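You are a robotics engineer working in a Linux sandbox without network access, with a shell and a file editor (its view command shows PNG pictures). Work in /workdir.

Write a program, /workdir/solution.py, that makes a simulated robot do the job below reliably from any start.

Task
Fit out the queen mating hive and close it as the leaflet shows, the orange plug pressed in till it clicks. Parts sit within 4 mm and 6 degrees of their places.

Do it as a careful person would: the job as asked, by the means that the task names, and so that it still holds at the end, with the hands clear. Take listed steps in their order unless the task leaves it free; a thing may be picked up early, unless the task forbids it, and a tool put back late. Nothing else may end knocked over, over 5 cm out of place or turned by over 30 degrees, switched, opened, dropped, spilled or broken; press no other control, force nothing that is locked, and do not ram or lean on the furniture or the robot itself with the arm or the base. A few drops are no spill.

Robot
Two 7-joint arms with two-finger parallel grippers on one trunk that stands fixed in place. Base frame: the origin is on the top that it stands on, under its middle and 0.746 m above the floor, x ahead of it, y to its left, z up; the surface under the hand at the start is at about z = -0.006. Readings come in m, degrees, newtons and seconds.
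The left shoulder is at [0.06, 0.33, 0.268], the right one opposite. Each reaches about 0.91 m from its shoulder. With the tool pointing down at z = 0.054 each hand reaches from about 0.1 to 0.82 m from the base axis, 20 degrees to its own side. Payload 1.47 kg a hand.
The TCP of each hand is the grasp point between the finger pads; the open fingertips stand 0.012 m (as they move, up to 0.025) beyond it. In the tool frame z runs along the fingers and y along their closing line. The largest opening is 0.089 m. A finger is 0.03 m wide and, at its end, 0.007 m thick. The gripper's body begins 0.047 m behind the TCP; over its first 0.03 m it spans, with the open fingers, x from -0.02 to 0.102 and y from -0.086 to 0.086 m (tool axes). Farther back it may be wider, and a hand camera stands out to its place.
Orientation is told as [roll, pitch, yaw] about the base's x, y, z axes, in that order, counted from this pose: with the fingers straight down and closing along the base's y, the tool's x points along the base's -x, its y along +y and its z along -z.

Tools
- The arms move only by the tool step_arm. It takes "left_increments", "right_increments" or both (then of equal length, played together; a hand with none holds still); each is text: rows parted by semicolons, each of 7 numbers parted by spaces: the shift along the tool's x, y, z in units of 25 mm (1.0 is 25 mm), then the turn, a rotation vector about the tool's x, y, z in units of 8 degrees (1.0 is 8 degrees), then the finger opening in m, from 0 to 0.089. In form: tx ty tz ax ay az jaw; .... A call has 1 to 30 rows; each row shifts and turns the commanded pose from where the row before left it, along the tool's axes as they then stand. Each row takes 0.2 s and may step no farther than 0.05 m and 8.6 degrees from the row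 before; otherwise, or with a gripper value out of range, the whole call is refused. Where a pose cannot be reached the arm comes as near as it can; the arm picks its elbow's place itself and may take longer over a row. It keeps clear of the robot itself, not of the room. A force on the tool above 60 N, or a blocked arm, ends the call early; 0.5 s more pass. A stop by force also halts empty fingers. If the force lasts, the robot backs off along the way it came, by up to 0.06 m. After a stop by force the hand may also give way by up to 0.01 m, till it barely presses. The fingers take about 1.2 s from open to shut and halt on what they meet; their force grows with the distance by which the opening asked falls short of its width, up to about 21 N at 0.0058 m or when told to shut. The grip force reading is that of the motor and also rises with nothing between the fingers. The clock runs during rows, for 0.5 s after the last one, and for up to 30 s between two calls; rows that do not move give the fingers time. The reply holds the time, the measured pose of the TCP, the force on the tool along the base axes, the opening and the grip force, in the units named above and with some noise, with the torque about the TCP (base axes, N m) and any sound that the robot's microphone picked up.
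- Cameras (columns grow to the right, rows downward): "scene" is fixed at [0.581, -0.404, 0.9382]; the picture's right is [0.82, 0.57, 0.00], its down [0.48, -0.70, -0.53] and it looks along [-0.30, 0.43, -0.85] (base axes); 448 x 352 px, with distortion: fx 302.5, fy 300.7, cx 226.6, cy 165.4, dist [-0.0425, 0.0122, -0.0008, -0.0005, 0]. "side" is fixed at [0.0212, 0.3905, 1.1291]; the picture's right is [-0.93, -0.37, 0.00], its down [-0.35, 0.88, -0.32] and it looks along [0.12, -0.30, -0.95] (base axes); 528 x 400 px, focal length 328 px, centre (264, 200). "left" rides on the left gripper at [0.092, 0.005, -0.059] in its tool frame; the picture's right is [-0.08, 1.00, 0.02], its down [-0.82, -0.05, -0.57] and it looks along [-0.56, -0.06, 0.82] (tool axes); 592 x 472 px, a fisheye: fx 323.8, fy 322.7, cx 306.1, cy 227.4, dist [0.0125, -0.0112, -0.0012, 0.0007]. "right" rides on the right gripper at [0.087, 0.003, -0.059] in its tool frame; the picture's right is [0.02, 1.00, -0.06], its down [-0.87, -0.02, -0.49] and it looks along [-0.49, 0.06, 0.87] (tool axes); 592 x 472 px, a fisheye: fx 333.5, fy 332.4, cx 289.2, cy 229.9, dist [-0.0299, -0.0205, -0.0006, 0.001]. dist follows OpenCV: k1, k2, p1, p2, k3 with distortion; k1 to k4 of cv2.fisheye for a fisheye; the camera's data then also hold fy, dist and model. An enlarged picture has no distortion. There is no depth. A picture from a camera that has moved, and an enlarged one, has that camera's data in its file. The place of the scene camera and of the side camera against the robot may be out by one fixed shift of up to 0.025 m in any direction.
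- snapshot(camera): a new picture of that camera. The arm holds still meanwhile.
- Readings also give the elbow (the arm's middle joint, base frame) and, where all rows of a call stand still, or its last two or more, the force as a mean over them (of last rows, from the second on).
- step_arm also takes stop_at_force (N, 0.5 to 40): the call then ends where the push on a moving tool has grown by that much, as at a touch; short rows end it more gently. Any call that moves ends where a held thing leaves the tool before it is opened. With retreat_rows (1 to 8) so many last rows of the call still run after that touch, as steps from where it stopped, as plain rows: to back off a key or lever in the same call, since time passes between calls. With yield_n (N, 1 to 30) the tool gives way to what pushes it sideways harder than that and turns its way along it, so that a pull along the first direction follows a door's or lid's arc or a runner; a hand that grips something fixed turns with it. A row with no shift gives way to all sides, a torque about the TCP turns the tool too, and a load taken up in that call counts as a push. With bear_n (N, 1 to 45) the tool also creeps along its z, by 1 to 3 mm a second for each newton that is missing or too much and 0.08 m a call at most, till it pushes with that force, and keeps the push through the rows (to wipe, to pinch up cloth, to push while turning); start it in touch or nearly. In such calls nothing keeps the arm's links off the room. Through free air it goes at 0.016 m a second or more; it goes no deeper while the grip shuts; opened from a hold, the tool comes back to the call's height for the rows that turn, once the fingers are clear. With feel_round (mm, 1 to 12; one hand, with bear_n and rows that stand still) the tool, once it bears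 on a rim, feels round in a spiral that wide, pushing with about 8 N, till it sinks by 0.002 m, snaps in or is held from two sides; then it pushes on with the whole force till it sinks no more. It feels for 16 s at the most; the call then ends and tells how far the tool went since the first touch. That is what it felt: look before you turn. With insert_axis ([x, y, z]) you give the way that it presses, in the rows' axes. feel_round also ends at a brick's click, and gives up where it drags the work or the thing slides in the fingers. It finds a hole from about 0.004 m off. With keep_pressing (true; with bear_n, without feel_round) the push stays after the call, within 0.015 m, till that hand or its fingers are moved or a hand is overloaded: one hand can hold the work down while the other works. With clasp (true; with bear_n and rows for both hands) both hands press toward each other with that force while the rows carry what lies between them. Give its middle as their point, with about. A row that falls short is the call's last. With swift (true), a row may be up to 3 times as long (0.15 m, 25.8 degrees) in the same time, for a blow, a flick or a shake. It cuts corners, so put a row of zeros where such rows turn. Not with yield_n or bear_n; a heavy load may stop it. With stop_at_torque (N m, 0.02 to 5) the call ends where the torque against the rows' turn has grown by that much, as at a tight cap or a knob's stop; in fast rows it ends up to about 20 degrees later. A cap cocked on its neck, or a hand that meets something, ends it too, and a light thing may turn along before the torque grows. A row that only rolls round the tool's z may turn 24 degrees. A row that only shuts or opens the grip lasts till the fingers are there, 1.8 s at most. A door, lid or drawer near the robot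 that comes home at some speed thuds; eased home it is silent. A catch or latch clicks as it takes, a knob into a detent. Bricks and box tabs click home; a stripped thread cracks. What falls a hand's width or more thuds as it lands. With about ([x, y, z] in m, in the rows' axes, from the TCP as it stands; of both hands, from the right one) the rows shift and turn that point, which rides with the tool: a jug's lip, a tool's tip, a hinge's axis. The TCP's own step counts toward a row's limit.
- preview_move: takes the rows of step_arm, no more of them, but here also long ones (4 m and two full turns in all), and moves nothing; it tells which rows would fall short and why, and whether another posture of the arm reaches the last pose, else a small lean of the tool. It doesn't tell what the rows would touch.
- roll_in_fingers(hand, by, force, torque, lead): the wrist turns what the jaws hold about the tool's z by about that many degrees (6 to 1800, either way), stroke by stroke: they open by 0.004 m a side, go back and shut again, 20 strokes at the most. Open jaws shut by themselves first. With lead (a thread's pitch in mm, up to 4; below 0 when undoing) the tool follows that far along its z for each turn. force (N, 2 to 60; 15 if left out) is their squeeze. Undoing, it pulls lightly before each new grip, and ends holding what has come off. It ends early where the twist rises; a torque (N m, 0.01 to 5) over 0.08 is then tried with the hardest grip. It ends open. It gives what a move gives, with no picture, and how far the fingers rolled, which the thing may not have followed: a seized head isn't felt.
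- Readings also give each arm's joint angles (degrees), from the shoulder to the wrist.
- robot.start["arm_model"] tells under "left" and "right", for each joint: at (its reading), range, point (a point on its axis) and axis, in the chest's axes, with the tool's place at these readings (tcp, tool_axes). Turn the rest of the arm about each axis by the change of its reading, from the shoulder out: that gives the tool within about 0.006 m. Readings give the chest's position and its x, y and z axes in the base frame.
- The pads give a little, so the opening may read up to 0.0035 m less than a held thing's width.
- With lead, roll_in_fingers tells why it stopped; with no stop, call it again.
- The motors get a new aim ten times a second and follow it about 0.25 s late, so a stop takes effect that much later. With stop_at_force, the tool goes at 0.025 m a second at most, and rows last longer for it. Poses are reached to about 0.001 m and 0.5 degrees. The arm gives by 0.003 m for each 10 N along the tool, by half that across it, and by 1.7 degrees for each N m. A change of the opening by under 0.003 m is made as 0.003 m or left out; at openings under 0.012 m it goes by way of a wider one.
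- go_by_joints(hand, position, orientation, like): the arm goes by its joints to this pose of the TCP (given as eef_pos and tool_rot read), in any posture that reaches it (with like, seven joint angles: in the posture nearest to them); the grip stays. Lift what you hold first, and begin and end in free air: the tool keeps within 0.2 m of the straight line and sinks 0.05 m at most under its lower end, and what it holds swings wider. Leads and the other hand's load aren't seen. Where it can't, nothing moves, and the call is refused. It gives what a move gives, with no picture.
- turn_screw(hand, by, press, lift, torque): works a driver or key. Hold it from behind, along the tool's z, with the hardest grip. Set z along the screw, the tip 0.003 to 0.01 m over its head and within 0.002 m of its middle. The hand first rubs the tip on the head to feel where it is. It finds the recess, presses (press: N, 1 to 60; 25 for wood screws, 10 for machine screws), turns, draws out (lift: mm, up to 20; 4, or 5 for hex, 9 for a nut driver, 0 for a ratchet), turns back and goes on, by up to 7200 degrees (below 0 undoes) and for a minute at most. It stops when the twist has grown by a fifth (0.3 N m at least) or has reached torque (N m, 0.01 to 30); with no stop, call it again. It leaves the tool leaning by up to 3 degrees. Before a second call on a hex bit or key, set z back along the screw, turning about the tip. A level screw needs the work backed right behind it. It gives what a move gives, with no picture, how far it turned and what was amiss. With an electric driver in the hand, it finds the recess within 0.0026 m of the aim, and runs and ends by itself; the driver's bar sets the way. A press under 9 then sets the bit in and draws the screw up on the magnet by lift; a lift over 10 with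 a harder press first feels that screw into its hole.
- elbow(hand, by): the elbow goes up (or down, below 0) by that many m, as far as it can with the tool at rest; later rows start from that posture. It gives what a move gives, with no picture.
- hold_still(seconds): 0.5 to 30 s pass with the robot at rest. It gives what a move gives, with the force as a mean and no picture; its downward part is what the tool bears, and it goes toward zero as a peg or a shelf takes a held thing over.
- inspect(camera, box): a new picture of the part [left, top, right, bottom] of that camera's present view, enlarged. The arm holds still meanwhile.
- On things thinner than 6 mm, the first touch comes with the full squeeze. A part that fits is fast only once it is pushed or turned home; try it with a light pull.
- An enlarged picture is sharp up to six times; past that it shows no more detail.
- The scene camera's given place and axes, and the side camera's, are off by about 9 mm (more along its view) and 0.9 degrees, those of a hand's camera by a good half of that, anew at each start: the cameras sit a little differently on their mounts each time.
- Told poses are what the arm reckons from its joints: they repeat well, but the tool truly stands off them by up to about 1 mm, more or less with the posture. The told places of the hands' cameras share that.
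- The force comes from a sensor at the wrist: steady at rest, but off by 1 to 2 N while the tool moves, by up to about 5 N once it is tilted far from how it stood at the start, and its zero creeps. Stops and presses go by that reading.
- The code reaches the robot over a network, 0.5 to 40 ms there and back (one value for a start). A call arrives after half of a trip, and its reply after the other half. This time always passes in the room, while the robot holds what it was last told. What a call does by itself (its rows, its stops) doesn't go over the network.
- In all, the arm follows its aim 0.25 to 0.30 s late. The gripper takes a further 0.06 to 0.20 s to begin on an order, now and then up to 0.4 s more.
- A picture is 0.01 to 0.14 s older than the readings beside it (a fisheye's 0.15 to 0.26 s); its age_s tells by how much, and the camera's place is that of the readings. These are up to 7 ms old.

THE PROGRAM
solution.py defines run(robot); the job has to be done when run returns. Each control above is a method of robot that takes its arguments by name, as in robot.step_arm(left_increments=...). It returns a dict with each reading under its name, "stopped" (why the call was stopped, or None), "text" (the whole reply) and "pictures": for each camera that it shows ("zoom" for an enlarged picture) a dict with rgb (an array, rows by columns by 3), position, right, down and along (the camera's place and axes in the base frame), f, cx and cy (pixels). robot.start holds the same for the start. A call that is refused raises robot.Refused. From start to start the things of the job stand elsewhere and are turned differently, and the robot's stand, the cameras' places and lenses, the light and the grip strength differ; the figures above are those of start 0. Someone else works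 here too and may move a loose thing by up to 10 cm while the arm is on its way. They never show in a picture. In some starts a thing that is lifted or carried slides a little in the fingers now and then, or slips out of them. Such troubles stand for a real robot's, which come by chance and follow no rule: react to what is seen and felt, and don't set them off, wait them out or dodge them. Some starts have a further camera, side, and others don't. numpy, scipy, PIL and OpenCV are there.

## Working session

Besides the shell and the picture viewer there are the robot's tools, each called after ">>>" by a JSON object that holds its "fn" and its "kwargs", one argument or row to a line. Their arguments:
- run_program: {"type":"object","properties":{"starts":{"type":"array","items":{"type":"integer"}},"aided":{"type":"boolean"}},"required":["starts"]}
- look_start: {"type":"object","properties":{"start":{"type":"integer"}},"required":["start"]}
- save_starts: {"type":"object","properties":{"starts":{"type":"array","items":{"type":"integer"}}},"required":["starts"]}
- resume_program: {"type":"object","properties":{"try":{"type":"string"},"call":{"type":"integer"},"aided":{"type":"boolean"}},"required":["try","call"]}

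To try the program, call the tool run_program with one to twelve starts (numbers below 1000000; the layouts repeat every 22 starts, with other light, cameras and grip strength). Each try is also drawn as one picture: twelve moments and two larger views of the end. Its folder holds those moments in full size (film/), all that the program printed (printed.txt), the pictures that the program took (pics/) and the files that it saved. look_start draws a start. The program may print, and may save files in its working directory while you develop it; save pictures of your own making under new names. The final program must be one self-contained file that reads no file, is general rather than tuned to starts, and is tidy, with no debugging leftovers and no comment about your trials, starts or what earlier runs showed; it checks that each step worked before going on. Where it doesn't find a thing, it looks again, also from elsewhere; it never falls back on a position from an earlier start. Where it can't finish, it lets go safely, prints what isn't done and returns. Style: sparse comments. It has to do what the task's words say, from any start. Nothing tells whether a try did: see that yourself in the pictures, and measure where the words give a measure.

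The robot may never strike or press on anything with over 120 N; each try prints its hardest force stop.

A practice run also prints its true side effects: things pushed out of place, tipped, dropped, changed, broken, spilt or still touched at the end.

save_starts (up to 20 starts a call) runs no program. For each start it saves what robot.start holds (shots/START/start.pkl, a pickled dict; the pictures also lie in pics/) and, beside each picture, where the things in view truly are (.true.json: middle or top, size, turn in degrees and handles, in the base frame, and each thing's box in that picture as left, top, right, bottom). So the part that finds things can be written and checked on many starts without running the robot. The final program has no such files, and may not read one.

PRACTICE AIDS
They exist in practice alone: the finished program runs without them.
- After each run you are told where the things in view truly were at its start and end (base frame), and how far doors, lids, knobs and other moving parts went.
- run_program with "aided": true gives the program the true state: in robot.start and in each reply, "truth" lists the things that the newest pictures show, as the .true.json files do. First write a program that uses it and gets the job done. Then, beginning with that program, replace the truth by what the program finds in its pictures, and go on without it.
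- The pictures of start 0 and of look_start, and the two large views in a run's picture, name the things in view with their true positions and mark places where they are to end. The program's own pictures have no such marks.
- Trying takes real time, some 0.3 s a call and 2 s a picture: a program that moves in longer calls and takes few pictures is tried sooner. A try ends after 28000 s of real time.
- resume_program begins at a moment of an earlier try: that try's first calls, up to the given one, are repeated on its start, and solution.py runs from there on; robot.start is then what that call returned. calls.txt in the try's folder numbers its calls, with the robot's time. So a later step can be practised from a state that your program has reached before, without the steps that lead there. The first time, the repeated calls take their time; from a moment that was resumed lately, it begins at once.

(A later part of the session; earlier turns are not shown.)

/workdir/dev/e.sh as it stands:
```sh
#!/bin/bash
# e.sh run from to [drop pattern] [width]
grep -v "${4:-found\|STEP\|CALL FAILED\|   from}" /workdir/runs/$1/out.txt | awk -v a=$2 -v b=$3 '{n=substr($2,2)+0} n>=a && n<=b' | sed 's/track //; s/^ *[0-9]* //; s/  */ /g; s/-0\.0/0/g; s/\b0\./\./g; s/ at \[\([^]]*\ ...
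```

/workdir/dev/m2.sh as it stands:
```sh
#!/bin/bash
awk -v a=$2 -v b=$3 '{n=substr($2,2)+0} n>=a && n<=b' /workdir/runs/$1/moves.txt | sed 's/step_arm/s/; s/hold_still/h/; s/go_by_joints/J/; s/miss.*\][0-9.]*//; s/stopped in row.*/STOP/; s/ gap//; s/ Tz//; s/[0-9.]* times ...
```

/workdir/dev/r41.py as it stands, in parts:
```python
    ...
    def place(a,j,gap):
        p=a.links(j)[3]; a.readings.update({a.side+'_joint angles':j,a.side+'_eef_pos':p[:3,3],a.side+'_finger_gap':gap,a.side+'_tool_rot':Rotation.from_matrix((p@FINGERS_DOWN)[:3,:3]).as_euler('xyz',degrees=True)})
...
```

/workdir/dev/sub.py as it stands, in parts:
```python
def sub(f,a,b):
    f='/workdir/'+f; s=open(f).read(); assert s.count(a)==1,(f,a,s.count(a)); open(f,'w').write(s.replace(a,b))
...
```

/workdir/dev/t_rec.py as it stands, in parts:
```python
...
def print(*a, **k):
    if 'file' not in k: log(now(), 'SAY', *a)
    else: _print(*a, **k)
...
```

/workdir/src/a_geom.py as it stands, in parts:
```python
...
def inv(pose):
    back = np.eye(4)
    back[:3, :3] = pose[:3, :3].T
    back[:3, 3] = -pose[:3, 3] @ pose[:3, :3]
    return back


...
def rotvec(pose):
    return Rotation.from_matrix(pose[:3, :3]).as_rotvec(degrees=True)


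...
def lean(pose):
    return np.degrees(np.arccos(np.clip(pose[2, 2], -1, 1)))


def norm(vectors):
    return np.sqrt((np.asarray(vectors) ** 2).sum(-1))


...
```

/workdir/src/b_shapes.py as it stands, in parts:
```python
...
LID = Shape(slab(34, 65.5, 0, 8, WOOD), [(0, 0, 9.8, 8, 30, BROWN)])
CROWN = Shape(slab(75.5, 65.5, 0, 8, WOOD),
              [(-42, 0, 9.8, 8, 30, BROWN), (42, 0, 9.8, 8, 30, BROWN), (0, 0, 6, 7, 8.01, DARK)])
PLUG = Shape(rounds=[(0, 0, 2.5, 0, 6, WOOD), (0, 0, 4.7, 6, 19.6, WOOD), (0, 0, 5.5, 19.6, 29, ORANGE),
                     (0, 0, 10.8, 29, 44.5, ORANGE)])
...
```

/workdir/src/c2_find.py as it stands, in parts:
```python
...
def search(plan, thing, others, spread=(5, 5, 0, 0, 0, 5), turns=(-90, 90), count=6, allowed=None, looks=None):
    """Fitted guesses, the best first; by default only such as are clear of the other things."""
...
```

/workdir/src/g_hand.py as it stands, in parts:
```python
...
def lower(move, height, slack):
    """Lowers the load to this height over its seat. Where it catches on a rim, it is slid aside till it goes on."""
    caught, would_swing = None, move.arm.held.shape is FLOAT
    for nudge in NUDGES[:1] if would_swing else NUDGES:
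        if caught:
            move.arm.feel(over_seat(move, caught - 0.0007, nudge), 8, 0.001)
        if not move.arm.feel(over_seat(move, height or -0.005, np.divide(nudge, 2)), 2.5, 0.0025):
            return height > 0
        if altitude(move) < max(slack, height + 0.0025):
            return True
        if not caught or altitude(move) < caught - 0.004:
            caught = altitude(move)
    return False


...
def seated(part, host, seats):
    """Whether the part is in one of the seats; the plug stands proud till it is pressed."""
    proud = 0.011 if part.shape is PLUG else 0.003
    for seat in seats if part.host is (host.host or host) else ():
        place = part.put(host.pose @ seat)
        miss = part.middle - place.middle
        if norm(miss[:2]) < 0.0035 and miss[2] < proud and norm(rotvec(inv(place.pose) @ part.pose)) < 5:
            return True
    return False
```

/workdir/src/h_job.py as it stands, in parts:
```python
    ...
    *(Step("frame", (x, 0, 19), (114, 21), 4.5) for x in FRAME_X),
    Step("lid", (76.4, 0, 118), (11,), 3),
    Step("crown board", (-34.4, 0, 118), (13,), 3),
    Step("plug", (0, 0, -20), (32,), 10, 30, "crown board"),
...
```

```bash
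cd /workdir && cat src/d_arm.py
```

```text
# ---------------------------------------------------------------- arms

UPPER_ARM = np.array([0.0525, 0.0, 0.293])
FOREARM = np.array([-0.0775, 0.0, 0.3425])
HAND = np.array([-0.076, 0.0, 0.2469])
FLANGE = np.diag([-1.0, -1.0, 1.0])
WIDEST, OPEN, SHUT = 0.089, 0.06, 0.001
PARKED = np.array([-55.0, -15, 0, 100, 0, 95, 0])


def hinge(axis, angle):
    i, j = (axis + 1) % 3, (axis + 2) % 3
    matrix = np.zeros(np.shape(angle) + (3, 3))
    matrix[..., axis, axis] = 1
    matrix[..., i, i] = matrix[..., j, j] = np.cos(angle)
    matrix[..., j, i] = np.sin(angle)
    matrix[..., i, j] = -np.sin(angle)
    return matrix


def fingertip(gap):
    """How far the fingertips stand beyond the TCP."""
    return np.sqrt(0.055 ** 2 - (gap / 2 - 0.009) ** 2) - 0.030


def gripper_balls(pose, gap):
    """The hand as balls (x, y, z, radius)."""
    tip, half = fingertip(gap) / MM, gap / 2 / MM
    side = [(x, half + 3.5, tip - z, 3.5) for x in (-12, -4, 4, 12) for z in (3.2, 9, 15, 22, 30)]
    side += [(0, half + 7, tip - 17, 7), (0, half + 8, tip - 42, 10), (0, 36 + 0.7 * half, -44, 15),
             (0, 24, -70, 27), (0, 18, -110, 34)]
    middle = [(-34, 0, -98, 24), (89, 3, -68, 24), (55, 0, -100, 12), (0, 0, -150, 42), (0, 0, -195, 45),
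              (0, 0, -245, 48)]
    balls = np.array(side + [(x, -y, z, r) for x, y, z, r in side] + middle) * MM
    return np.column_stack([carry(pose, balls[:, :3]), balls[:, 3]])


def rod(start, end, radius, count):
    return np.column_stack([np.linspace(start, end, count), np.full(count, radius)])


def ball_gap(some, others):
    return (norm(some[:, None, :3] - others[:, :3]) - some[:, None, 3] - others[:, 3]).min()


class Arm:
    def __init__(self, robot, side, readings):
        self.robot, self.side, self.readings = robot, side, readings
        model = robot.start["arm_model"][side]
        self.shoulder = np.add(model["point"][1], robot.start["chest position"])
        self.limits = np.array(model["range"])
        self.signs = np.array([-1, 1, -1, 1, -1, 1, -1]) if side == "left" else np.ones(7)
        self.jaw = min(self.gap, WIDEST)
        self.camera = Camera(robot.start["pictures"][side], self.pose)
        self.other = self.held = self.load = self.grip = None
        self.shunned, self.clicks = [], 0

    @property
    def pose(self):
        pose = shift(*self.readings[self.side + "_eef_pos"])
        pose[:3, :3] = Rotation.from_euler("xyz", self.readings[self.side + "_tool_rot"], degrees=True).as_matrix()
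        return pose @ FINGERS_DOWN

    @property
    def joints(self):
        return np.array(self.readings[self.side + "_joint angles"])

    @property
    def force(self):
        return np.array(self.readings[self.side + "_contact_force"])

    @property
    def torque(self):
        return np.array(self.readings[self.side + "_wrist_torque"])

    @property
    def gap(self):
        return self.readings[self.side + "_finger_gap"]

    @property
    def squeeze(self):
        return self.readings[self.side + "_grip_force"]

    def links(self, joints):
        q = np.radians(joints * self.signs)
        upper = hinge(2, q[0]) @ hinge(1, q[1]) @ hinge(2, q[2])
        fore = upper @ hinge(1, q[3])
        hand = fore @ hinge(2, q[4]) @ hinge(1, q[5])
        elbow = self.shoulder + upper @ UPPER_ARM
        wrist = elbow + fore @ FOREARM
        pose = shift(*wrist + hand @ HAND)
        pose[:3, :3] = hand @ hinge(2, q[6]) @ FLANGE
        return elbow, wrist - 0.23 * fore[:, 2], wrist, pose

    def postures(self, pose):
        """All joint angles that reach the pose, by a sweep of the last joint; the easiest come first."""
        q7 = np.radians(np.arange(-170, 170.1, 0.5))
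        hand = pose[:3, :3] @ FLANGE @ hinge(2, -q7)
        wrist = pose[:3, 3] - self.shoulder - hand @ HAND
        bend = (norm(wrist) ** 2 - UPPER_ARM @ UPPER_ARM - FOREARM @ FOREARM) / (2 * norm(UPPER_ARM) * norm(FOREARM))
        q7, hand, wrist, bend = (a[np.abs(bend) < 0.97] for a in (q7, hand, wrist, bend))
        q4 = np.arccos(bend) + np.arctan2(*UPPER_ARM[::2]) - np.arctan2(*FOREARM[::2])
        v, w = hinge(1, -q4) @ UPPER_ARM + FOREARM, np.einsum("nji,nj->ni", hand, wrist)
        found = []
        for wrist_way, shoulder_way in itertools.product((1, -1), repeat=2):
            with np.errstate(invalid="ignore"):
                q6 = wrist_way * np.arccos(v[:, 2] / norm(w[:, ::2])) - np.arctan2(w[:, 0], w[:, 2])
                q5 = np.arctan2(0, v[:, 0]) - np.arctan2(w[:, 1], np.cos(q6) * w[:, 0] + np.sin(q6) * w[:, 2])
                upper = shoulder_way * hand @ hinge(1, -q6) @ hinge(2, -q5) @ hinge(1, -q4)
                q2 = shoulder_way * np.arccos(shoulder_way * upper[:, 2, 2])
            q1, q3 = np.arctan2(upper[:, 1, 2], upper[:, 0, 2]), np.arctan2(upper[:, 2, 1], -upper[:, 2, 0])
            found.append(np.column_stack([q1, q2, q3, q4, q5, q6, q7]))
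        found = (np.degrees(np.vstack(found)) * self.signs + 180) % 360 - 180
        room = np.minimum(found - self.limits[:, 0], self.limits[:, 1] - found).min(1)
        found = found[room > 4]
        return found[np.argsort(self.strain(found))]

    def strain(self, joints):
        room = np.minimum(joints - self.limits[:, 0], self.limits[:, 1] - joints)
        return (joints / 60) ** 2 @ [0.02, 0, 1, 0, 0.3, 0, 0] + np.exp(-room / 8).sum(-1)

    def balls(self, joints, gap, load=None):
        """The hand with its load, and the rest of the arm."""
        elbow, crook, wrist, pose = self.links(joints)
        hand = gripper_balls(pose, gap)
        if load:
            hand = np.vstack([hand, np.pad(carry(pose, load.outline()), ((0, 0), (0, 1)))])
        return hand, np.vstack([rod(self.shoulder, elbow, 0.07, 5), rod(crook, wrist, 0.055, 5)])

    def own_room(self, joints, gap, load=None, beside=PARKED):
        """The least gap to the robot's own parts, with the other arm's joints as given."""
        hand, arm = self.balls(joints, gap, load)
        foot = rod(self.shoulder * [1, 1, 0], self.shoulder, 0.065, 8)
        rest = np.vstack([foot * [1, -1, 1, 2.3], rod(self.other.shoulder, self.other.links(beside)[0], 0.15, 4),
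                          *self.other.balls(beside, self.other.gap), rod((-0.02, 0, 0), (-0.08, 0, 0.6), 0.035, 12)])
        return min(ball_gap(np.vstack([hand, arm[-1:]]), np.vstack([foot, arm[:3]])),
                   ball_gap(np.vstack([hand, arm]), rest))

    def room(self, joints, gap, things, load=None):
        """The gap to each of the things."""
        balls = np.vstack(self.balls(joints, gap, load))
        return np.array([(thing.distance(balls[:, :3]) - balls[:, 3]).min() for thing in things])

    def posture(self, pose, gap=0.03, beside=PARKED):
        options = self.postures(pose)
        for joints in options[[i for i in (0, 8, 20, 40, 80, 160) if i < len(options)]]:
            shunned = any(np.abs(joints - other)[:6].max() < 12 for other in self.shunned)
            if not shunned and self.own_room(joints, gap, beside=beside) > 0.004:
                return joints
        return None

    def call(self, control, **arguments):
        try:
            reply = getattr(self.robot, control)(**arguments)
        except self.robot.Refused as refusal:
            raise NoWay(f"{control} was refused: {refusal}") from None
        self.readings.update(reply)
        self.clicks += bool(re.search("heard.*(snap|click)", reply["text"]))
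        for arm in self, self.other:
            if arm.load and (arm.gap < SHUT or "left the tool" in (reply["stopped"] or "")):
                part = arm.borne()
                part.host = arm.held = arm.load = None
                raise Slipped(part, "slipped out of the fingers")
        return reply

    def borne(self):
        """The held part, at its present pose."""
        self.held.pose = self.pose @ self.load.pose
        return self.held

    def look(self, target, radius):
        """A picture from the hand's camera, enlarged round the target where that shows more."""
        self.wait(0.5)
        point = carry(inv(self.pose @ self.camera.mount), target)
        half = max(50, np.arctan(radius / norm(point)) * self.camera.lens["f"])
        if half > 210:
            picture = self.call("snapshot", camera=self.side)["pictures"][self.side]
        else:
            middle = np.clip(project(self.camera.lens, point), half, self.camera.size - 1 - half)
            box = [int(edge) for edge in (*middle - half, *middle + half)]
            picture = self.call("inspect", camera=self.side, box=box)["pictures"]["zoom"]
        balls = [balls for arm in (self, self.other) for balls in arm.balls(arm.joints, arm.gap)]
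        return View(self.camera, picture, np.vstack(balls))

    def rows(self, target, step):
        start = self.pose
        way, rotation = target[:3, 3] - start[:3, 3], rotvec(inv(start) @ target)
        count = int(max(1, np.ceil(norm(way) / step), np.ceil(norm(rotation) / 8)))
        return [" ".join(f"{value:.5f}" for value in (*way @ between(start, target, i / count)[:3, :3] / count / 0.025,
                                                      *rotation / count / 8, self.jaw)) for i in range(count)]

    def move(self, target, step, **guard):
        rows = self.rows(target, step)
        for i in range(0, len(rows), 30):
            reply = self.call("step_arm", **{self.side + "_increments": "; ".join(rows[i:i + 30])}, **guard)
            if reply["stopped"]:
                return reply["stopped"]
        return None

    def line(self, target, step=0.04):
        if stopped := self.move(target, step):
            raise Failed(stopped)

    def feel(self, target, force, step):
        """Moves gently in a straight line; tells whether a touch ended it early."""
        return bool(self.move(target, step, stop_at_force=force))

    def rise(self, height, step):
        self.line(shift(z=height) @ self.pose, step)

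    def settle(self, target):
        for _ in range(3):
            miss = inv(self.pose) @ target
            size = max(norm(miss[:3, 3]) / MM, norm(rotvec(miss)))
            if size < 0.5:
                break
            self.line(between(self.pose, target, 1 - 0.3 / size))

    def set_jaw(self, opening):
        self.jaw = float(np.clip(opening, 0, WIDEST))
        self.line(self.pose)

    def wait(self, seconds):
        self.call("hold_still", seconds=seconds)

    def weigh(self, seconds=0.5):
        self.wait(seconds)
        return self.force

    def drawn_in(self, joints):
        """A high, folded posture that faces the same way as the given one."""
        pose = self.links(joints)[3]
        facing = heading(pose[:3, 3] - self.shoulder)
        return np.array([np.clip(facing, -165, 165) * self.signs[0], -22, 0, 105, 0, 97, joints[6]])

    def swing(self, goal):
        count = 1 + int((np.abs(goal - self.joints) / [80, 60, 60, 90, 90, 90, 400]).max())
        for joints in np.linspace(self.joints, goal, count + 1)[1:]:
            pose = self.links(joints)[3]
            angles = Rotation.from_matrix((pose @ FINGERS_DOWN)[:3, :3]).as_euler("xyz", degrees=True)
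            reply = self.call("go_by_joints", hand=self.side, position=pose[:3, 3].tolist(),
                              orientation=angles.tolist(), like=joints.tolist())
            if reply["stopped"]:
                raise Failed(reply["stopped"])

    def clearance(self, joints, things):
        things = things + [self.other.borne()] if self.other.load else things
        return np.append(self.room(joints, self.gap, things, self.load),
                         self.own_room(joints, self.gap, self.load, self.other.joints) + 0.015)

    def follow(self, postures, things):
        """Goes through these postures if the way is roomy, or no tighter than its ends; tells whether it got there."""
        route = [self.joints, *postures]
        needed = np.minimum(np.minimum(*(self.clearance(route[end], things) for end in (0, -1))) - 0.003, 0.025)
        if all((self.clearance(joints, things) > needed).all() for a, b in zip(route, postures)
               for joints in np.linspace(a, b, 4 + int(np.abs(b - a).max() / 5))):
            with suppress(NoWay):
                for joints in postures:
                    self.swing(joints)
                return True
        return False

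    def travel(self, goal, things):
        """Goes through free air to the goal's joint angles, by the most direct route that is clear."""
        for _ in range(3):
            for draws_in in (0, 0), (1, 0), (0, 1), (1, 1):
                if self.follow([*map(self.drawn_in, itertools.compress((self.joints, goal), draws_in)), goal], things):
                    return
            if self.clearance(self.joints, things).min() > 0.05 or not self.sidestep(things):
                break
        self.shunned.append(goal)
        raise NoWay(f"the {self.side} arm has no clear way")

    def sidestep(self, things):
        """Goes to a roomier posture near by."""
        near = np.clip(np.random.default_rng(0).normal(self.joints, 10, (300, 7)), *(self.limits + [5, -5]).T)
        roomiest = sorted(near, key=lambda joints: -self.clearance(joints, things).min())[:20]
        return any(self.follow([joints], things) for joints in roomiest)

    def park(self, things):
        goal = np.append(PARKED[:6], np.clip(self.joints[6], -150, 150))
        if np.abs(goal - self.joints).max() > 10:
            self.travel(goal, things)

    def vantage(self, target, distance, yaw, tilt, things, beside=PARKED):
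        """Joint angles that show the target to the camera, from as near to the asked side as the arm reaches."""
        facing = heading(target - self.shoulder)
        aim = carry(self.camera.mount, unit(np.array([0, -0.2, 1])) * distance)
        for outward, swing in itertools.product((0, 15, -15, 30, 45), (0, -25, 25, -50, 50)):
            pose = (shift(*target) @ turn(z=facing) @ turn(y=-outward) @ turn(z=yaw + swing) @ turn(y=tilt)
                    @ FINGERS_DOWN @ shift(*-aim))
            joints = self.posture(pose, self.gap, beside)
            if (joints is not None and self.strain(joints) < 2 and pose[0, 3] > -0.06
                    and self.own_room(joints, self.gap, self.load, beside) > 0.02
                    and self.room(joints, self.gap, things, self.load).min() > 0.03):
                return joints
        return None
```

```bash
cd /workdir && cat > dev/r50.py <<'E'
import re,glob,numpy as np,collections
R={'feeder':60,'float':28,'excluder':65,'frame':65,'lid':73,'crown board':100,'roof':156,'plug':11}
out=collections.defaultdict(list)
for f in sorted(glob.glob('runs/03[34]_*/out.txt')):
    L=open(f).read().split('\n'); cur=None; last=None
    for l in L:
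        m=re.search(r'STEP \d+ (.*)|END',l)
        if m:
            if last: out[cur].append(last)
            cur=m.group(1); last=None
        m=re.search(r'track \d+ (.*?)  ([\d.]+) d \[(.*?)\] \[(.*?)\]',l)
        if m and m.group(1)==cur:
            d=np.array(m.group(3).split(),float); r=np.array(m.group(4).split(),float)
            last=(round(d[2]+R[cur]*np.radians(np.hypot(*r[:2])),1),d[2],round(np.hypot(*r[:2]),1),f[14:17])
for k,v in out.items():
    v.sort(reverse=True); print(k,len(v),[tuple(map(str,x)) for x in v[:5]])
E
python3 dev/r50.py | tr -d "'"; sed -n 1,111p src/a_geom.py
```

```text
feeder 26 [(0.5, -0.3, 0.8, 208), (0.5, -0.3, 0.7, 210), (0.4, -0.2, 0.6, 213), (0.4, -0.5, 0.9, 212), (0.4, -0.5, 0.9, 204)]
float 49 [(3.0, 2.7, 0.7, 212), (2.9, 2.6, 0.6, 222), (2.8, 2.5, 0.6, 215), (2.5, 2.3, 0.4, 201), (2.5, 1.4, 2.3, 218)]
excluder 24 [(4.5, 2.6, 1.7, 208), (3.1, 1.1, 1.8, 229), (2.7, 2.3, 0.3, 209), (2.7, 1.8, 0.8, 244), (2.6, 1.5, 1.0, 216)]
frame 86 [(5.0, 3.2, 1.6, 235), (4.5, 1.4, 2.7, 207), (2.3, 1.4, 0.8, 229), (2.1, 1.7, 0.4, 219), (2.1, 1.6, 0.4, 198)]
lid 22 [(1.8, 0.8, 0.8, 222), (0.5, 0.0, 0.4, 240), (0.4, -0.2, 0.5, 218), (0.2, -0.2, 0.3, 198), (0.2, -1.1, 1.0, 209)]
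crown board 21 [(6.7, 2.3, 2.5, 208), (0.9, 0.1, 0.4, 224), (0.5, 0.1, 0.2, 229), (0.5, -0.1, 0.3, 207), (0.4, -0.3, 0.4, 203)]
plug 21 [(2.1, 2.0, 0.4, 199), (1.8, 1.8, 0.1, 203), (1.7, 1.6, 0.6, 235), (1.7, 1.6, 0.5, 219), (1.7, 1.6, 0.3, 230)]
roof 21 [(0.5, -0.9, 0.5, 222), (0.5, -1.2, 0.6, 206), (0.4, -0.7, 0.4, 207), (0.1, -0.9, 0.4, 213), (0.1, -1.0, 0.4, 199)]
"""Fits out the queen mating hive and closes it, in the order of the leaflet."""
import copy
import itertools
import re
from collections import namedtuple
from contextlib import contextmanager, suppress
from functools import cache, cached_property

import cv2
import numpy as np
from scipy import linalg, ndimage, optimize, spatial
from scipy.spatial.transform import Rotation

MM = 0.001
UP = np.array([0.0, 0.0, 1.0])
FINGERS_DOWN = np.diag([-1.0, 1.0, -1.0, 1.0])


class Failed(Exception):
    """A step did not work; it is given up once it has failed so many times in the same way."""
    times = 6


class NoWay(Failed):
    """An arm cannot get to a posture."""
    times = 12


class Jammed(Failed):
    """A part does not come out from between the stand's rails without force."""
    times = 1


class Blocked(Failed):
    """Something keeps a part out of its seat."""


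class Lost(Failed):
    def __init__(self, thing, how="is not where it was"):
        super().__init__(f"the {thing.name} {how}")
        self.thing = thing


class Gone(Lost):
    """A thing was looked for all over the table in vain."""
    times = 2


class Slipped(Lost):
    """A part has left the fingers; even if it fell into its place, it is taken and set down anew."""


# ---------------------------------------------------------------- poses

def shift(x=0.0, y=0.0, z=0.0):
    pose = np.eye(4)
    pose[:3, 3] = x, y, z
    return pose


def turn(x=0.0, y=0.0, z=0.0):
    pose = np.eye(4)
    pose[:3, :3] = cv2.Rodrigues(np.radians([x, y, z]))[0]
    return pose


def inv(pose):
    back = np.eye(4)
    back[:3, :3] = pose[:3, :3].T
    back[:3, 3] = -pose[:3, 3] @ pose[:3, :3]
    return back


def squared(pose):
    exact = shift(*pose[:3, 3])
    exact[:3, :3] = Rotation.from_matrix(pose[:3, :3]).as_matrix()
    return exact


def carry(pose, points):
    return np.asarray(points) @ pose[:3, :3].T + pose[:3, 3]


def about(point, rotation):
    return shift(*point) @ rotation @ shift(*-np.asarray(point))


def rotvec(pose):
    return Rotation.from_matrix(pose[:3, :3]).as_rotvec(degrees=True)


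def between(start, end, part):
    pose = start @ turn(*part * rotvec(inv(start) @ end))
    pose[:3, 3] += part * (end[:3, 3] - start[:3, 3])
    return pose


def heading(vector):
    return np.degrees(np.arctan2(vector[1], vector[0]))


def lean(pose):
    return np.degrees(np.arccos(np.clip(pose[2, 2], -1, 1)))


def norm(vectors):
    return np.sqrt((np.asarray(vectors) ** 2).sum(-1))


def unit(vectors):
    return vectors / (norm(vectors)[..., None] + 1e-12)
```

```bash
cd /workdir && cat src/f_plan.py
```

```text
# ---------------------------------------------------------------- choosing how to take a part

STAND_WEIGHT, HOLD_DOWN, HARDEST_PULL = 3.5, 35, 12

Handle = namedtuple("Handle", "spots yaws width depths spin tilts asides",
                    defaults=[1.5, (0, 15, -15, 30, -30, 45, 60), [0]])
Grip = namedtuple("Grip", "cost pose width spot spin")
Station = namedtuple("Station", "cost arm pose joints hover giver helper pull", defaults=(None, None, HARDEST_PULL))
Move = namedtuple("Move", "cost arm grip start host seat drop end")

# Where the fingers go, in mm: onto a spot from its +z, closing along its y once that is turned by one of the yaws.
# Spin is how many degrees the handle may roll between the pads.
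HANDLES = {
    FEEDER: [Handle([shift(z=103)], (0, 180), 8, (24, 16), 1.5)],
    FLOAT: [Handle([shift(z=96)], range(0, 360, 90), 12, (16, 12), 15)],
    EXCLUDER: [Handle([shift(0, y, 101) for y in (0, 30, -30)], (90, 270), 10, (9, 5), 1.5)],
    FRAME: [Handle([shift(0, y, 95) for y in (0, 30, -30)], (90, 270), 20, (9, 5), 1.5)],
    LID: [Handle([shift(z=30)], range(0, 360, 30), 19.6, (17, 12), 10, (0, 8, 15, -15, 22, 30, -30, 45, 60))],
    CROWN: [Handle([shift(x, 0, 30) for x in (42, -42)], (90, 270), 19.6, (17,), 10)],
    PLUG: [Handle([turn(z=roll) @ shift(-11, 0, 44) @ turn(y=-90) for roll in (0, 20, -20)], (0, 180), 22, (20, 13), 0),
           Handle([shift(z=45)], range(0, 360, 90), 22, (14,), 0)],
    ROOF: [Handle([shift(z=82)], (0, 180), 20, (17,), 1)],
}


def from_side(x, y, z, rolls=(0, 180)):
    return [turn(z=roll) @ shift(x, side * y, z) @ turn(y=90) for roll in rolls for side in {1, -np.sign(y) or 1}]


# More places to take a part by, once it has fallen over; some of them with the edge of the pads.
PAD, PLAY = 0.015, 0.008
SLIGHT, STEEP = (0, 15, -15, 30, -30), (0, 25, -25, 45, -45, 60, -60)
FALLEN_HANDLES = {
    FEEDER: [Handle(from_side(22.4, 0, 98.2), (0, 180), 8, [20], 1.5, [0], (PAD, -PAD)),
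             Handle([*from_side(55.2, 0, 45, (90, 270)), turn(y=180) @ turn(z=90)], (0, 180), 50.6, [20], 1.5, STEEP)],
    FLOAT: [Handle(from_side(6, 0, 32, range(0, 360, 30)), (0, 180), 12, [15], 15, STEEP),
            Handle(from_side(20, 0, 4, range(0, 360, 90)), (90, 270), 8, [12], 1.5, STEEP)],
    EXCLUDER: [Handle(from_side(5, 57.5, 98), (90, 270), 6, [8], 1.5, [0], (PAD, -PAD)),
               Handle([*from_side(56, 0, 40, (90, 270)), turn(y=180) @ turn(z=90)], (0, 180), 4, [15], 1.5, STEEP)],
    FRAME: [Handle(from_side(10, 31, 88), (90, 270), 14, [5], 1.5, SLIGHT),
            Handle(from_side(8.9, 49.5, 35), (0, 180), 5, [4.2], 1.5, SLIGHT),
            Handle([*from_side(52, 0, 35, (90, 270)), turn(y=180) @ turn(z=90)], (0, 180), 16, [12], 1.5, STEEP)],
    LID: [Handle([turn(y=180)], (90, 270), 68, [12], 1.5, STEEP),
          Handle(from_side(34, 0, 4) + from_side(65.5, 0, 4, (90, 270)), (90, 270), 8, [18], 1.5, SLIGHT)],
    CROWN: [Handle(from_side(75.5, 0, 4) + from_side(65.5, 0, 4, (90, 270)), (90, 270), 8, [18], 1.5, SLIGHT)],
    PLUG: [Handle(from_side(11, 0, 22, range(0, 360, 90)), (0, 180), 22, [24], 0, (30, -30))],
}


def tilted(tilt, gap):
    """The TCP of a hand that leans round its closing line, with the pads' lower corner near the origin."""
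    corner = PAD * np.sin(np.radians(tilt))
    return shift(x=-corner, z=abs(corner)) @ turn(y=tilt) @ FINGERS_DOWN @ shift(z=-fingertip(gap))


def has_fallen(part):
    """The plug is at home on its side, all else upright."""
    return bool(lean(part.pose) > (130 if part.shape is PLUG else 20))


def grips(part):
    """Poses of the TCP in the part's axes."""
    scale, fallen = part.scale[0] * MM, has_fallen(part)
    rolled = turn(z=heading(-part.pose[2]) if part.shape is PLUG and not fallen else 0)
    for handle in HANDLES[part.shape] + fallen * FALLEN_HANDLES.get(part.shape, []):
        spots, yaws, width, depths, spin, tilts, asides = handle
        for spot, yaw, tilt, depth, aside in itertools.product(spots, yaws, tilts, depths, asides):
            place = rolled @ shift(*spot[:3, 3] * (scale - 1)) @ spot @ turn(z=yaw) @ shift(z=-depth * scale)
            pose = place @ shift(x=aside) @ tilted(tilt, width * scale)
            misses = sum(np.allclose(pose, missed, atol=0.001) for missed in part.missed)
            yield Grip(abs(spot[1, 3]) / 30 + 3 * (1 - depth / depths[0]) + misses, pose, width * scale, place, spin)


def release_gap(grip):
    return max(grip.width + 0.004, 0.014)


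def backed(pose, distance):
    """The TCP's pose drawn back and up, in the plane of the pads."""
    return pose @ shift(*(pose[2, :3] * [1, 0, 1] - UP) * distance / 2)


def slant(pose):
    return lean(pose @ FINGERS_DOWN)


def hand_fits(pose, gap, things):
    balls = np.vstack([gripper_balls(backed(pose, distance), gap) for distance in (0, 0.015, 0.04)])
    return all((thing.distance(balls[:, :3]) > 1.1 * balls[:, 3]).all() for thing in things)


def station(bench, arm, pose, gap, things, part=None, giver=None):
    """How the arm stands with the hand at the pose and lifted clear above it, and at what cost; or None."""
    beside = giver.end.joints if giver else PARKED
    joints = arm.posture(pose, beside=beside)
    if joints is None or pose[2, 0] < -0.55 or arm.room(joints, gap, things).min() < -0.001:
        return None
    body = np.vstack([gripper_balls(backed(pose, distance), gap)[-6:] for distance in (0, 0.04)])
    crowding = 3 * np.exp(-min((thing.distance(body[:, :3]) - body[:, 3]).min() for thing in things) / 0.005)
    crowding += 8 * np.exp(-arm.own_room(joints, gap, beside=beside) / 0.02) if giver else 0
    load, lowest = (part.put(inv(pose) @ part.pose), part.bottom) if part else (None, pose[2, 3] - 0.03)
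    for height in (0.19, 0.165, 0.145, 0.12, 0.06):
        lifted = backed(pose, height - 0.04) if giver else shift(z=max(bench.level + height - lowest, 0.03)) @ pose
        hover = arm.posture(lifted, OPEN, beside)
        if hover is not None and arm.room(hover, OPEN, things, load).min() > 0.008:
            cost = max(arm.strain(joints), arm.strain(hover)) + 8 * (0.19 - height) + crowding
            return Station(cost, arm, pose, joints, hover, giver)
    return None


def stations(bench, pose, gap, things, part=None, giver=None):
    if not hand_fits(pose, gap, things + [part] if part else things):
        return []
    arms = [giver.arm.other] if giver else [arm for arm in bench.arms if not arm.load]
    return [found for arm in arms if (found := station(bench, arm, pose, gap, things, part, giver))]


def presses(bench, point, things):
    """The ways to set the shut fingertips on a point, the easiest first."""
    found = [press._replace(cost=press.cost + tilt / 40)
             for tilt, yaw in itertools.product((0, 20, 40, 55, 70), range(0, 360, 30))
             for press in stations(bench, shift(*point) @ turn(z=yaw) @ tilted(tilt, 0), 0, things)]
    return sorted(found, key=lambda press: press.cost)


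def hold_downs(bench, part):
    """The ways to press on the stand's end boards or on its rails, out of the way that the part is to come up."""
    stand, things = bench.stand, bench.obstacles()
    things += [part.put(shift(z=z) @ part.pose @ turn(z=yaw)) for z in (0.04, 0.11) for yaw in (-9, 9)]
    taken = sorted([-131, 131] + [stand.local(thing.middle)[0] for thing in bench.things if thing.host is stand])
    gaps = np.add(taken[1:], taken[:-1]) / 2
    spots = [*itertools.product((-131, 131), (-45, 0, 45)), *itertools.product(gaps, (-62, 62))]
    return [(np.array(spot), presses(bench, stand.world((*spot, 102)), things)) for spot in spots]


def steadied(stand, start, downs):
    """The station with a helper: the other hand holding the stand down where that allows the hardest pull."""
    def levers(spot):
        return np.append(STAND.high.max(0)[:2] - spot, STAND.high.max(0)[:2] + spot)

    def pull(spot):
        steadying = 0.7 * HOLD_DOWN * levers(spot) + STAND_WEIGHT * levers(0)
        return min(*steadying / levers(stand.local(start.pose[:3, 3])[:2]), HARDEST_PULL)

    options = [(2 * (HARDEST_PULL / pull(spot) - 1) + down.cost / 3, down, pull(spot))
               for spot, ways in downs for down in ways if down.arm is not start.arm]
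    for cost, down, allowed in sorted(options, key=lambda option: option[0]):
        if all(start.arm.own_room(joints, OPEN, beside=down.joints) > 0.025 for joints in (start.joints, start.hover)):
            return start._replace(cost=start.cost + cost, helper=down, pull=allowed)
    return start._replace(cost=start.cost + 10)


def best_move(bench, part, host, seats, limit=np.inf, giver=None):
    """The easiest way to bring the part to one of the seats, which are poses in the host's axes; or None."""
    things, held = bench.obstacles(part), part.host in bench.arms
    choices = [part.host.grip._replace(pose=inv(part.host.load.pose))] if held else list(grips(part))
    downs = hold_downs(bench, part) if part.pinched and not giver else None

    @cache
    def starts(choice):
        if held:
            return [Station(0, part.host, None, None, None)]
        found = stations(bench, part.pose @ choices[choice].pose, choices[choice].width + PLAY, things, part, giver)
        return [steadied(bench.stand, start, downs) for start in found] if downs else found

    options = sorted((grip.cost + (slant(part.pose @ grip.pose) / 90) ** 2 + (slant(seat @ grip.pose) / 35) ** 2, i, j)
                     for i, grip in enumerate(choices) for j, seat in enumerate(seats)
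                     if slant(part.pose @ grip.pose) < 70 and slant(seat @ grip.pose) < 65)
    best = None
    for cost, i, j in options:
        if cost + 0.1 > limit or not starts(i):
            continue
        grip, goal = choices[i], host.pose @ seats[j]
        drops = (drop for drop in np.arange(20) * MM
                 if hand_fits(shift(z=drop) @ goal @ grip.pose, release_gap(grip), things))
        for drop, start in itertools.product(itertools.islice(drops, 1), starts(i)):
            placed = part.put(shift(z=drop) @ goal)
            if end := station(bench, start.arm, placed.pose @ grip.pose, grip.width, things, placed):
                total = cost + start.cost + end.cost + 0.6 * (drop / 0.006) ** 2
                if total < limit:
                    best, limit = Move(total, start.arm, grip, start, host, seats[j], drop, end), total
    return best


def free_seats(bench, part, righted=True):
    """Poses of the part, righted or as it lies, on the emptiest spots of the table, in the table's axes."""
    spots = np.array([(x, y, 0.01) for x in np.arange(0.2, 0.56, 0.02) for y in np.arange(-0.55, 0.56, 0.02)
                      if cv2.pointPolygonTest(bench.ground, (x, y), True) > 0.07])
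    room = np.min([thing.distance(spots) for thing in bench.rivals(part)], 0)
    rests = [shift() if righted and part.shape is not PLUG else part.pose]
    if righted and part.shape is PLUG and has_fallen(part):
        rests = [turn(y=90) @ turn(z=roll) for roll in range(0, 360, 90)]
    rests = [shift(*-laid.middle[:2], -laid.bottom) @ laid.pose for laid in map(part.put, rests)]
    for _ in range(8):
        spot = spots[room.argmax()]
        if room.max() > part.radius + 0.01:
            yield from (shift(*spot[:2]) @ turn(z=yaw) @ rest for yaw in range(0, 360, 60) for rest in rests)
        room[norm(spots - spot) < 0.12] = 0


def handover(bench, part, host, seats):
    """A move in which one hand picks the part up and holds it out, top first, for the other one to take."""
    best = None
    for facing, tilt, roll in itertools.product((90, -90, 125, -125), (35, 55), range(0, 360, 90)):
        offer = shift(0.38, 0, 0.26) @ turn(z=facing) @ turn(y=tilt) @ turn(z=roll) @ shift(z=-part.shape.height * MM)
        if giver := best_move(bench, part, bench.table, [offer]):
            with bench.imagining(part, bench.table.pose @ offer):
                move = best_move(bench, part, host, seats, best.cost - giver.cost if best else np.inf, giver)
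            best = move._replace(cost=move.cost + giver.cost) if move else best
    return best


def next_move(bench, part, host, seats):
    """A move to one of the seats or, where that is awkward, to a spot from which it will be easy; or None."""
    best = best_move(bench, part, host, seats)
    awkward = not best or best.cost > 2.8 and part.host is None
    for seat in free_seats(bench, part) if awkward and part.shape not in HANGING else ():
        with bench.imagining(part, bench.table.pose @ seat):
            second = best_move(bench, part, host, seats, min(3, best.cost - 1) if best else 3)
        if second and (first := best_move(bench, part, bench.table, [seat])):
            return first
    if best or part.shape in (LID, CROWN, ROOF) and part.host in bench.arms:
        return best
    return handover(bench, part, host, seats)


def plan_move(bench, part, host, seats):
    """The next move; failing that, one that lays the part elsewhere just as it lies; or None."""
    move = next_move(bench, part, host, seats)
    for seat in () if move else free_seats(bench, part, righted=False):
        if first := best_move(bench, part, bench.table, [seat]):
            with bench.imagining(part, bench.table.pose @ seat):
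                if next_move(bench, part, host, seats):
                    return first
    return move


def drags(bench, part):
    """Ways to draw a part over the table toward open ground: a press on its top, and a shift."""
    def room(way, lift=0.0):
        return min(thing.distance(part.world(part.shape.creases[::3, :3]) + way + lift * UP).min() for thing in things)

    def merit(way):
        moved = part.put(shift(*way) @ part.pose)
        fits = any(hand_fits(moved.pose @ grip.pose, grip.width + 2 * PLAY, things) for grip in choices)
        return min(room(way), room(way, 0.08)) - 0.2 * norm(way) + 0.1 * fits

    things, presses_on_top = bench.rivals(part), []
    choices = [grip for grip in grips(part) if hand_fits(part.pose @ grip.pose, grip.width + PLAY, [part, bench.table])]
    for along in (0.5, 0.1, 0.9):
        column = part.world((0, 0, along * part.shape.height)) + np.arange(0, 0.08, MM)[:, None] * UP
        presses_on_top += presses(bench, column[part.distance(column) < 0.003][-1], bench.obstacles())
    ways = [length * turn(z=yaw)[:3, 0] for length in (0.03, 0.06, 0.09) for yaw in range(0, 360, 20)]
    for way in sorted(ways, key=merit, reverse=True):
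        path = np.linspace(0.1, 1, 10)[:, None] * way
        if (cv2.pointPolygonTest(bench.ground, tuple((part.middle + way)[:2]), True) > 0
                and min(map(room, path)) > min(room(0), 0.003) - 0.002):
            yield from ((down, way) for down in presses_on_top
                        if all(hand_fits(shift(*step) @ down.pose, 0, things) for step in path))
```

```bash
cd /workdir && cat > dev/r51.py <<'E'
import re,glob,numpy as np
for f in sorted(glob.glob('runs/03[34]_*/out.txt')):
    T=open(f).read(); s=float(re.search(r'scale ([\d.]+)',T).group(1))
    M={}
    for l in open(f.replace('out','moves')):
        m=re.search(r'#(\d+) (\w) (\w+) \[(.*?)\] \[(.*?)\] gap ([\d.-]+)(.*)',l)
        if m: M[int(m.group(1))]=(m.group(3),np.array(m.group(4).split(),float),float(m.group(6)),'stopped in row' in m.group(7))
    o=[]
    for name,k,st in (('lid',8,11),('crown',9,13)):
        a=re.search(r'#(\d+) STEP %d'%k,T); b=re.search(r'#(\d+) STEP %d'%(k+1),T)
        if not b: continue
        ks=[n for n in range(int(a.group(1)),int(b.group(1))) if n in M and M[n][3] and n-1 in M and 5<M[n-1][1][2]-M[n][1][2]<18]
        o.append((name,[round(M[n][1][2]-M[n-1][1][2]+st*s,1) for n in ks]))
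    print(f[14:17],*[(n,[float(x) for x in v]) for n,v in o])
E
python3 dev/r51.py
```

```text
198 ('lid', [0.1]) ('crown', [8.2, 7.1])
199 ('lid', [-0.3]) ('crown', [-0.3])
201
203 ('lid', [0.9]) ('crown', [6.3, 7.8])
204 ('lid', [0.2]) ('crown', [6.3, 5.9, 7.1, 5.2, 7.3, 5.2, 6.6, 2.1, -0.2])
206 ('lid', [0.1]) ('crown', [6.2, 8.2])
209 ('lid', [0.5]) ('crown', [-0.5])
210 ('lid', [-0.3]) ('crown', [0.2])
212
215
216 ('lid', [0.1]) ('crown', [-0.5])
219 ('lid', [-0.8]) ('crown', [6.6, -0.7])
207 ('lid', [0.5]) ('crown', [0.5])
208 ('lid', [0.3]) ('crown', [2.7])
213 ('lid', [0.3]) ('crown', [0.5])
218 ('lid', [-0.5]) ('crown', [0.0])
222 ('lid', [3.9]) ('crown', [0.2])
224 ('lid', [-1.3]) ('crown', [0.1])
227 ('lid', [-1.4]) ('crown', [-0.6])
229 ('lid', [4.4]) ('crown', [-0.1])
230 ('lid', [-1.1]) ('crown', [-0.8])
235 ('lid', [0.3]) ('crown', [-0.1])
240 ('lid', [0.3]) ('crown', [-0.1])
244 ('lid', [-0.2]) ('crown', [0.2])
```

```bash
cd /workdir/dev && PYTHONPATH=. python3 - <<'E'
from sub import sub
import inspect
print(inspect.getsource(sub))
E
cd ..; grep -n -A7 "^FRAME =\|^STAND =\|^EXCLUDER =\|^HANGING" src/b_shapes.py | cut -c1-150 | head -60; cat dev/mj.py | head -70
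```

```text
def sub(f,a,b):
    f='/workdir/'+f; s=open(f).read(); assert s.count(a)==1,(f,a,s.count(a)); open(f,'w').write(s.replace(a,b))

88:EXCLUDER = Shape(slab(5, 65.5, 95, 101, WOOD) + slab(5, 56, 87, 95, WOOD) + slab(2, 56, 0, 87, GREY))
89:FRAME = Shape(slab(10, 65.5, 89, 95, WOOD) + slab(10, 55.7, 81, 89, WOOD) + slab(7, 52, 0, 6, WOOD)
90-              + mirror_y((-8.9, 8.9, 47, 52, 6, 81, WOOD)) + slab(4, 47, 6, 81, BROWN))
91-LID = Shape(slab(34, 65.5, 0, 8, WOOD), [(0, 0, 9.8, 8, 30, BROWN)])
92-CROWN = Shape(slab(75.5, 65.5, 0, 8, WOOD),
93-              [(-42, 0, 9.8, 8, 30, BROWN), (42, 0, 9.8, 8, 30, BROWN), (0, 0, 6, 7, 8.01, DARK)])
94-PLUG = Shape(rounds=[(0, 0, 2.5, 0, 6, WOOD), (0, 0, 4.7, 6, 19.6, WOOD), (0, 0, 5.5, 19.6, 29, ORANGE),
95-                     (0, 0, 10.8, 29, 44.5, ORANGE)])
96-ROOF = Shape(walls((121, 76), (129, 83.8), 0, 57.5, WHITE) + slab(129.8, 84.5, 57.5, 59.5, GREY)
--
101:STAND = Shape(mirror_x((125.5, 137, -77, 77, 0, 100, WOOD)) + mirror_y((-125.5, 125.5, 56, 69.3, 84, 100, WOOD)))
102-FOOT = Shape(slab(67, 67, 0, 12, GREY), [(0, 0, 62, 12, 30, WHITE), (0, 0, 50, 30, 150, WHITE)])
103-TABLE = Shape(slab(2000, 2000, -500, 0, WOOD))
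104-UNSEEN = Shape(slab(2000, 2000, -500, 140, WOOD) + [(600, 2000, -2000, 2000, 0, 290, WOOD)])
105-FULL_STAND = Shape([(x - 6, x + 6, -77, 77, 95, 100, WOOD) for x in np.linspace(-131, 131, 12)])
106:HANGING, VAGUE = (EXCLUDER, FRAME), (EASEL, FOOT)
107-
108-
109-class Thing:
110-    """A shape at a pose; its host is the stand, box or arm that bears it."""
111-
112-    def __init__(self, name, shape, pose, scale=1.0):
113-        self.name, self.shape, self.pose, self.scale = name, shape, squared(pose), scale * np.ones(3)
import mujoco, numpy as np
from scipy.spatial.transform import Rotation as Rot
np.set_printoptions(suppress=True,precision=2,linewidth=160)
def box(b,s=1): b=np.array(b,float)*s/1000; return '<geom type="box" pos="%f %f %f" size="%f %f %f"/>'%(*(b[0::2]+b[1::2])/2,*(b[1::2]-b[0::2])/2)
FR=[(-10,10,-65.5,65.5,89,95),(-10,10,-55.7,55.7,81,89),(-7,7,-52,52,0,6),(-8.9,8.9,47,52,6,81),(-8.9,8.9,-52,-47,6,81),(-4,4,-47,47,6,81)]
EX=[(-5,5,-65.5,65.5,95,101),(-5,5,-56,56,87,95),(-2,2,-56,56,0,87)]
def model(parts,half,z,mass=.07,solref='0.01 1',solimp='0.95 0.99 0.001',imp=10,cone='elliptic',mu=.8,dt=.002,noslip=0):
    x=f'''<mujoco><option timestep="{dt}" cone="{cone}" impratio="{imp}" integrator="implicitfast" noslip_iterations="{noslip}"/><default><geom solref="{solref}" solimp="{solimp}" friction="{mu}"/></default>
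    <worldbody>{box((-125,125,half,half+13,84,100))}{box((-125,125,-half-13,-half,84,100))}
    <body pos="0.03 0 {z/1000}"><freejoint/><inertial pos="0 0 .055" mass="{mass}" diaginertia="{mass*.002} {mass*.0009} {mass*.0012}"/>{''.join(map(box,parts))}</body></worldbody></mujoco>'''
    m=mujoco.MjModel.from_xml_string(x); return m,mujoco.MjData(m)
def go(m,d,w,T):
    d.xfrc_applied[1]=w; mujoco.mj_step(m,d,int(T/m.opt.timestep))
def ang(d): return Rot.from_quat(d.qpos[[4,5,6,3]]).as_euler('xyz',degrees=True)
def cons(m,d):
    f=np.zeros(6); o=[]
    for i,c in enumerate(d.contact): mujoco.mj_contactForce(m,d,i,f); o.append('g%d-%d %s d%.2f n%s N%.0f'%(c.geom1,c.geom2,c.pos*1000,c.dist*1000,c.frame[:3],f[0]))
    return o
if __name__=='__main__':
  for kw in (dict(),dict(solref='0.02 1',solimp='0.9 0.95 0.001'),dict(solref='0.004 1'),dict(solref='0.004 1',imp=1),dict(cone='pyramidal',imp=1,solref='0.004 1')):
    print(kw)
    m,d=model(EX,56-2,30,.05,**kw); go(m,d,0,1); z=d.qpos[2]; go(m,d,[0,0,10.5,0,0,0],5); print('  creep',(d.qpos[2]-z)*1000/50,len(d.contact),cons(m,d)[:1],ang(d))
    m,d=model(FR,52-1.55,19,**kw); go(m,d,0,1); r=[]
    for T in (1,2,4,6,8,10.5): go(m,d,[0,0,0,0,0,T],5); r.append(ang(d)[2])
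    print('  twist',np.array(r))
```

```bash
cd /workdir/dev && PYTHONPATH=. python3 - <<'E'
from sub import sub
sub('src/g_hand.py','max(slack, height + 0.0025)','max(slack, height + min(slack, 0.0025))')
sub('src/g_hand.py','''    """Whether the part is in one of the seats; the plug stands proud till it is pressed."""
    proud = 0.011 if part.shape is PLUG else 0.003
''','''    """Whether the part is in one of the seats. The plug stands proud till it is pressed; the boards must lie flat."""
    proud, tilt = 0.011 if part.shape is PLUG else 0.003, 1.6 if part.shape in (LID, CROWN) else 5
''')
sub('src/g_hand.py','''        miss = part.middle - place.middle
        if norm(miss[:2]) < 0.0035 and miss[2] < proud and norm(rotvec(inv(place.pose) @ part.pose)) < 5:
''','''        miss, askew = part.middle - place.middle, inv(place.pose) @ part.pose
        if norm(miss[:2]) < 0.0035 and miss[2] < proud and norm(rotvec(askew)) < 5 and lean(askew) < tilt:
''')
sub('src/h_job.py','(11,), 3)','(11,), 1.7)')
sub('src/h_job.py','(13,), 3)','(13,), 1.7)')
E
cd ..; dev/e.sh 034_start235 305 350 | head -30; echo; dev/e.sh 034_start240 558 700 | grep -v " box " | head -50; echo; dev/e.sh 034_start230 600 635; dev/m2.sh 034_start230 604 613
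```

```text
#309 53 box .54 d [0 -.3 0] [0 .0 0] err - 
#309 54 frame held .54 d [-.1 .3 .3] [.1 .1 .1] v2 0s err -
#319 55 box .55 d [-.2 .3 0] [0 0 .0] err - 
#319 56 frame .45 d [-2.6 1.3 3.2] [1.6 .0 .3] err - 
#319 PLAN 5 NONE
#319 SAY frame: the frame cannot be gripped where it lay
#337 57 box .60 d [-.3 -.4 .0] [0 0 .0] err - 
#337 58 lid .50 d [.4 .2 .0] [.0 .0 0] err - 
#337 59 feeder .70 d [1.0 3.5 .0] [.0 .0 -.5] err - 
#337 60 float .32 d [.2 4.1 .0] [.0 0 0] err - 
#337 61 float .26 d [1.3 3.8 .0] [.0 .0 -.1] err - 
#337 62 excluder .55 d [-1.1 -.3 0] [0 0 0] err - 
#337 RUMMAGE frame True views 64-68 top .37 - at [413 -84 62] 29s
#337 PLAN 6 NONE
#337 SAY frame: the frame cannot be gripped where it lay

#558 104 crown board .45 d [.3 .5 0] [-.1 -.1 .1] err - 
#558 PLAN 10 plug left to table slant 0/0 drop 0 cost .9 
#561 105 plug .47 d [-1.7 -.8 .0] [.0 .0 -2.9] err - 
#564 106 plug .51 d [-.3 -.6 .0] [0 0 -.3] err - 
#569 SAY plug: the plug is not between the fingers
#587 RUMMAGE plug True views 105-109 top .60 - at [537 320 2] 28s
#587 PLAN 11 plug left to table slant 2/2 drop 0 cost 1.6 
#590 108 plug .50 d [-.3 0 0] [.0 .0 -.2] err - 
#593 109 plug .49 d [-.2 -.2 .0] [0 0 .0] err - 
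#605 110 plug held .37 d [0 .1 -.2] [0 -.6 .0] v1 0s err -
#609 111 plug held .36 d [-.6 .2 .1] [-.1 -1.1 0] v1 0s err -
#616 PLAN 12 plug left to table slant 17/17 drop 0 cost .3 
#619 112 plug .48 d [.5 .4 0] [0 0 -.1] err - 
#622 113 plug .48 d [.1 -.2 .0] [.0 .0 .0] err - 
#634 114 plug held .28 d [-5.4 -1.8 29.1] [2.2 51.8 1.1] v1 1s err -
#634 SAY plug: the plug has shifted in the fingers
#635 PLAN 13 plug left to table slant 17/17 drop 15 cost 4.1 
#638 115 plug held .32 d [.9 -.2 0] [.1 .2 .0] v1 0s err -
#642 116 plug held .38 d [-.1 0 .2] [.0 1.4 0] v1 0s err -
#649 PLAN 14 plug right to table slant 23/30 drop 2 cost 3.6 
#656 117 plug .25 d [-2.7 6.3 0] [0 .0 .3] err - 
#659 118 plug .18 d [-1.5 3.1 0] [.0 .0 .1] err - NOT SEEN
#659 SAY plug: the plug is not where it was
#680 RUMMAGE plug True views 121-125 top .56 - at [198 -89 -1] 31s
#680 PLAN 15 plug left to crown board slant 47/30 drop 5 cost 1.7 
#683 119 plug .60 d [.9 -.1 .0] [0 0 .4] err - 
#686 120 plug .66 d [-.5 -.1 .0] [0 0 .1] err - 
#700 122 crown board .41 d [.3 0 0] [.0 0 0] err - 
#700 123 plug held .65 d [.2 -.1 -.4] [.0 -1.0 0] v1 0s err -

#600 112 roof .67 d [.0 -.2 0] [.0 .0 0] err - 
#603 113 roof .41 d [.0 3.0 0] [0 0 -.1] err - 
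#612 SAY roof: the roof is not between the fingers
#630 RUMMAGE roof True views 95-99 top .61 - at [459 462 30] 34s
#630 PLAN 12 roof left to box slant 0/0 drop 0 cost .0 
#633 114 roof .70 d [.2 .4 0] [0 .0 .1] err - 
 950 #604 l s [506 502 118.5] [-0.7 -0.4 -0.7] 26.7 0.00 
 953 #605 l s [505 502 79.2] [-0.5 -0.6 -0.4] 26.7 0.00 
 954 #606 l s [506 502 79.9] [-0.3 -0.2 -0.4] 26.7 -0.01 
 955 #607 l s [506 502 79.9] [-0.6 0.1 -0.2] 26.7 -0.01 
 955 #608 l s [506 502 79.8] [-1.0 0.1 -0.9] 26.7 0.00 
 956 #609 l h [506 502 79.8] [-0.9 0.2 -0.6] 26.7 0.00 
 958 #610 l s [506 502 79.7] [-0.9 0.2 -0.7] 0.0 0.00 
 959 #611 l s [506 502 79.7] [-0.8 0.0 -0.9] 26.7 -0.01 
 960 #612 l s [506 501 119.2] [-0.9 -0.2 -0.5] 26.7 -0.01 
 961 #613 r s [280 -645 424.2] [0.5 0.0 -0.7] 60.1 -0.01 
```

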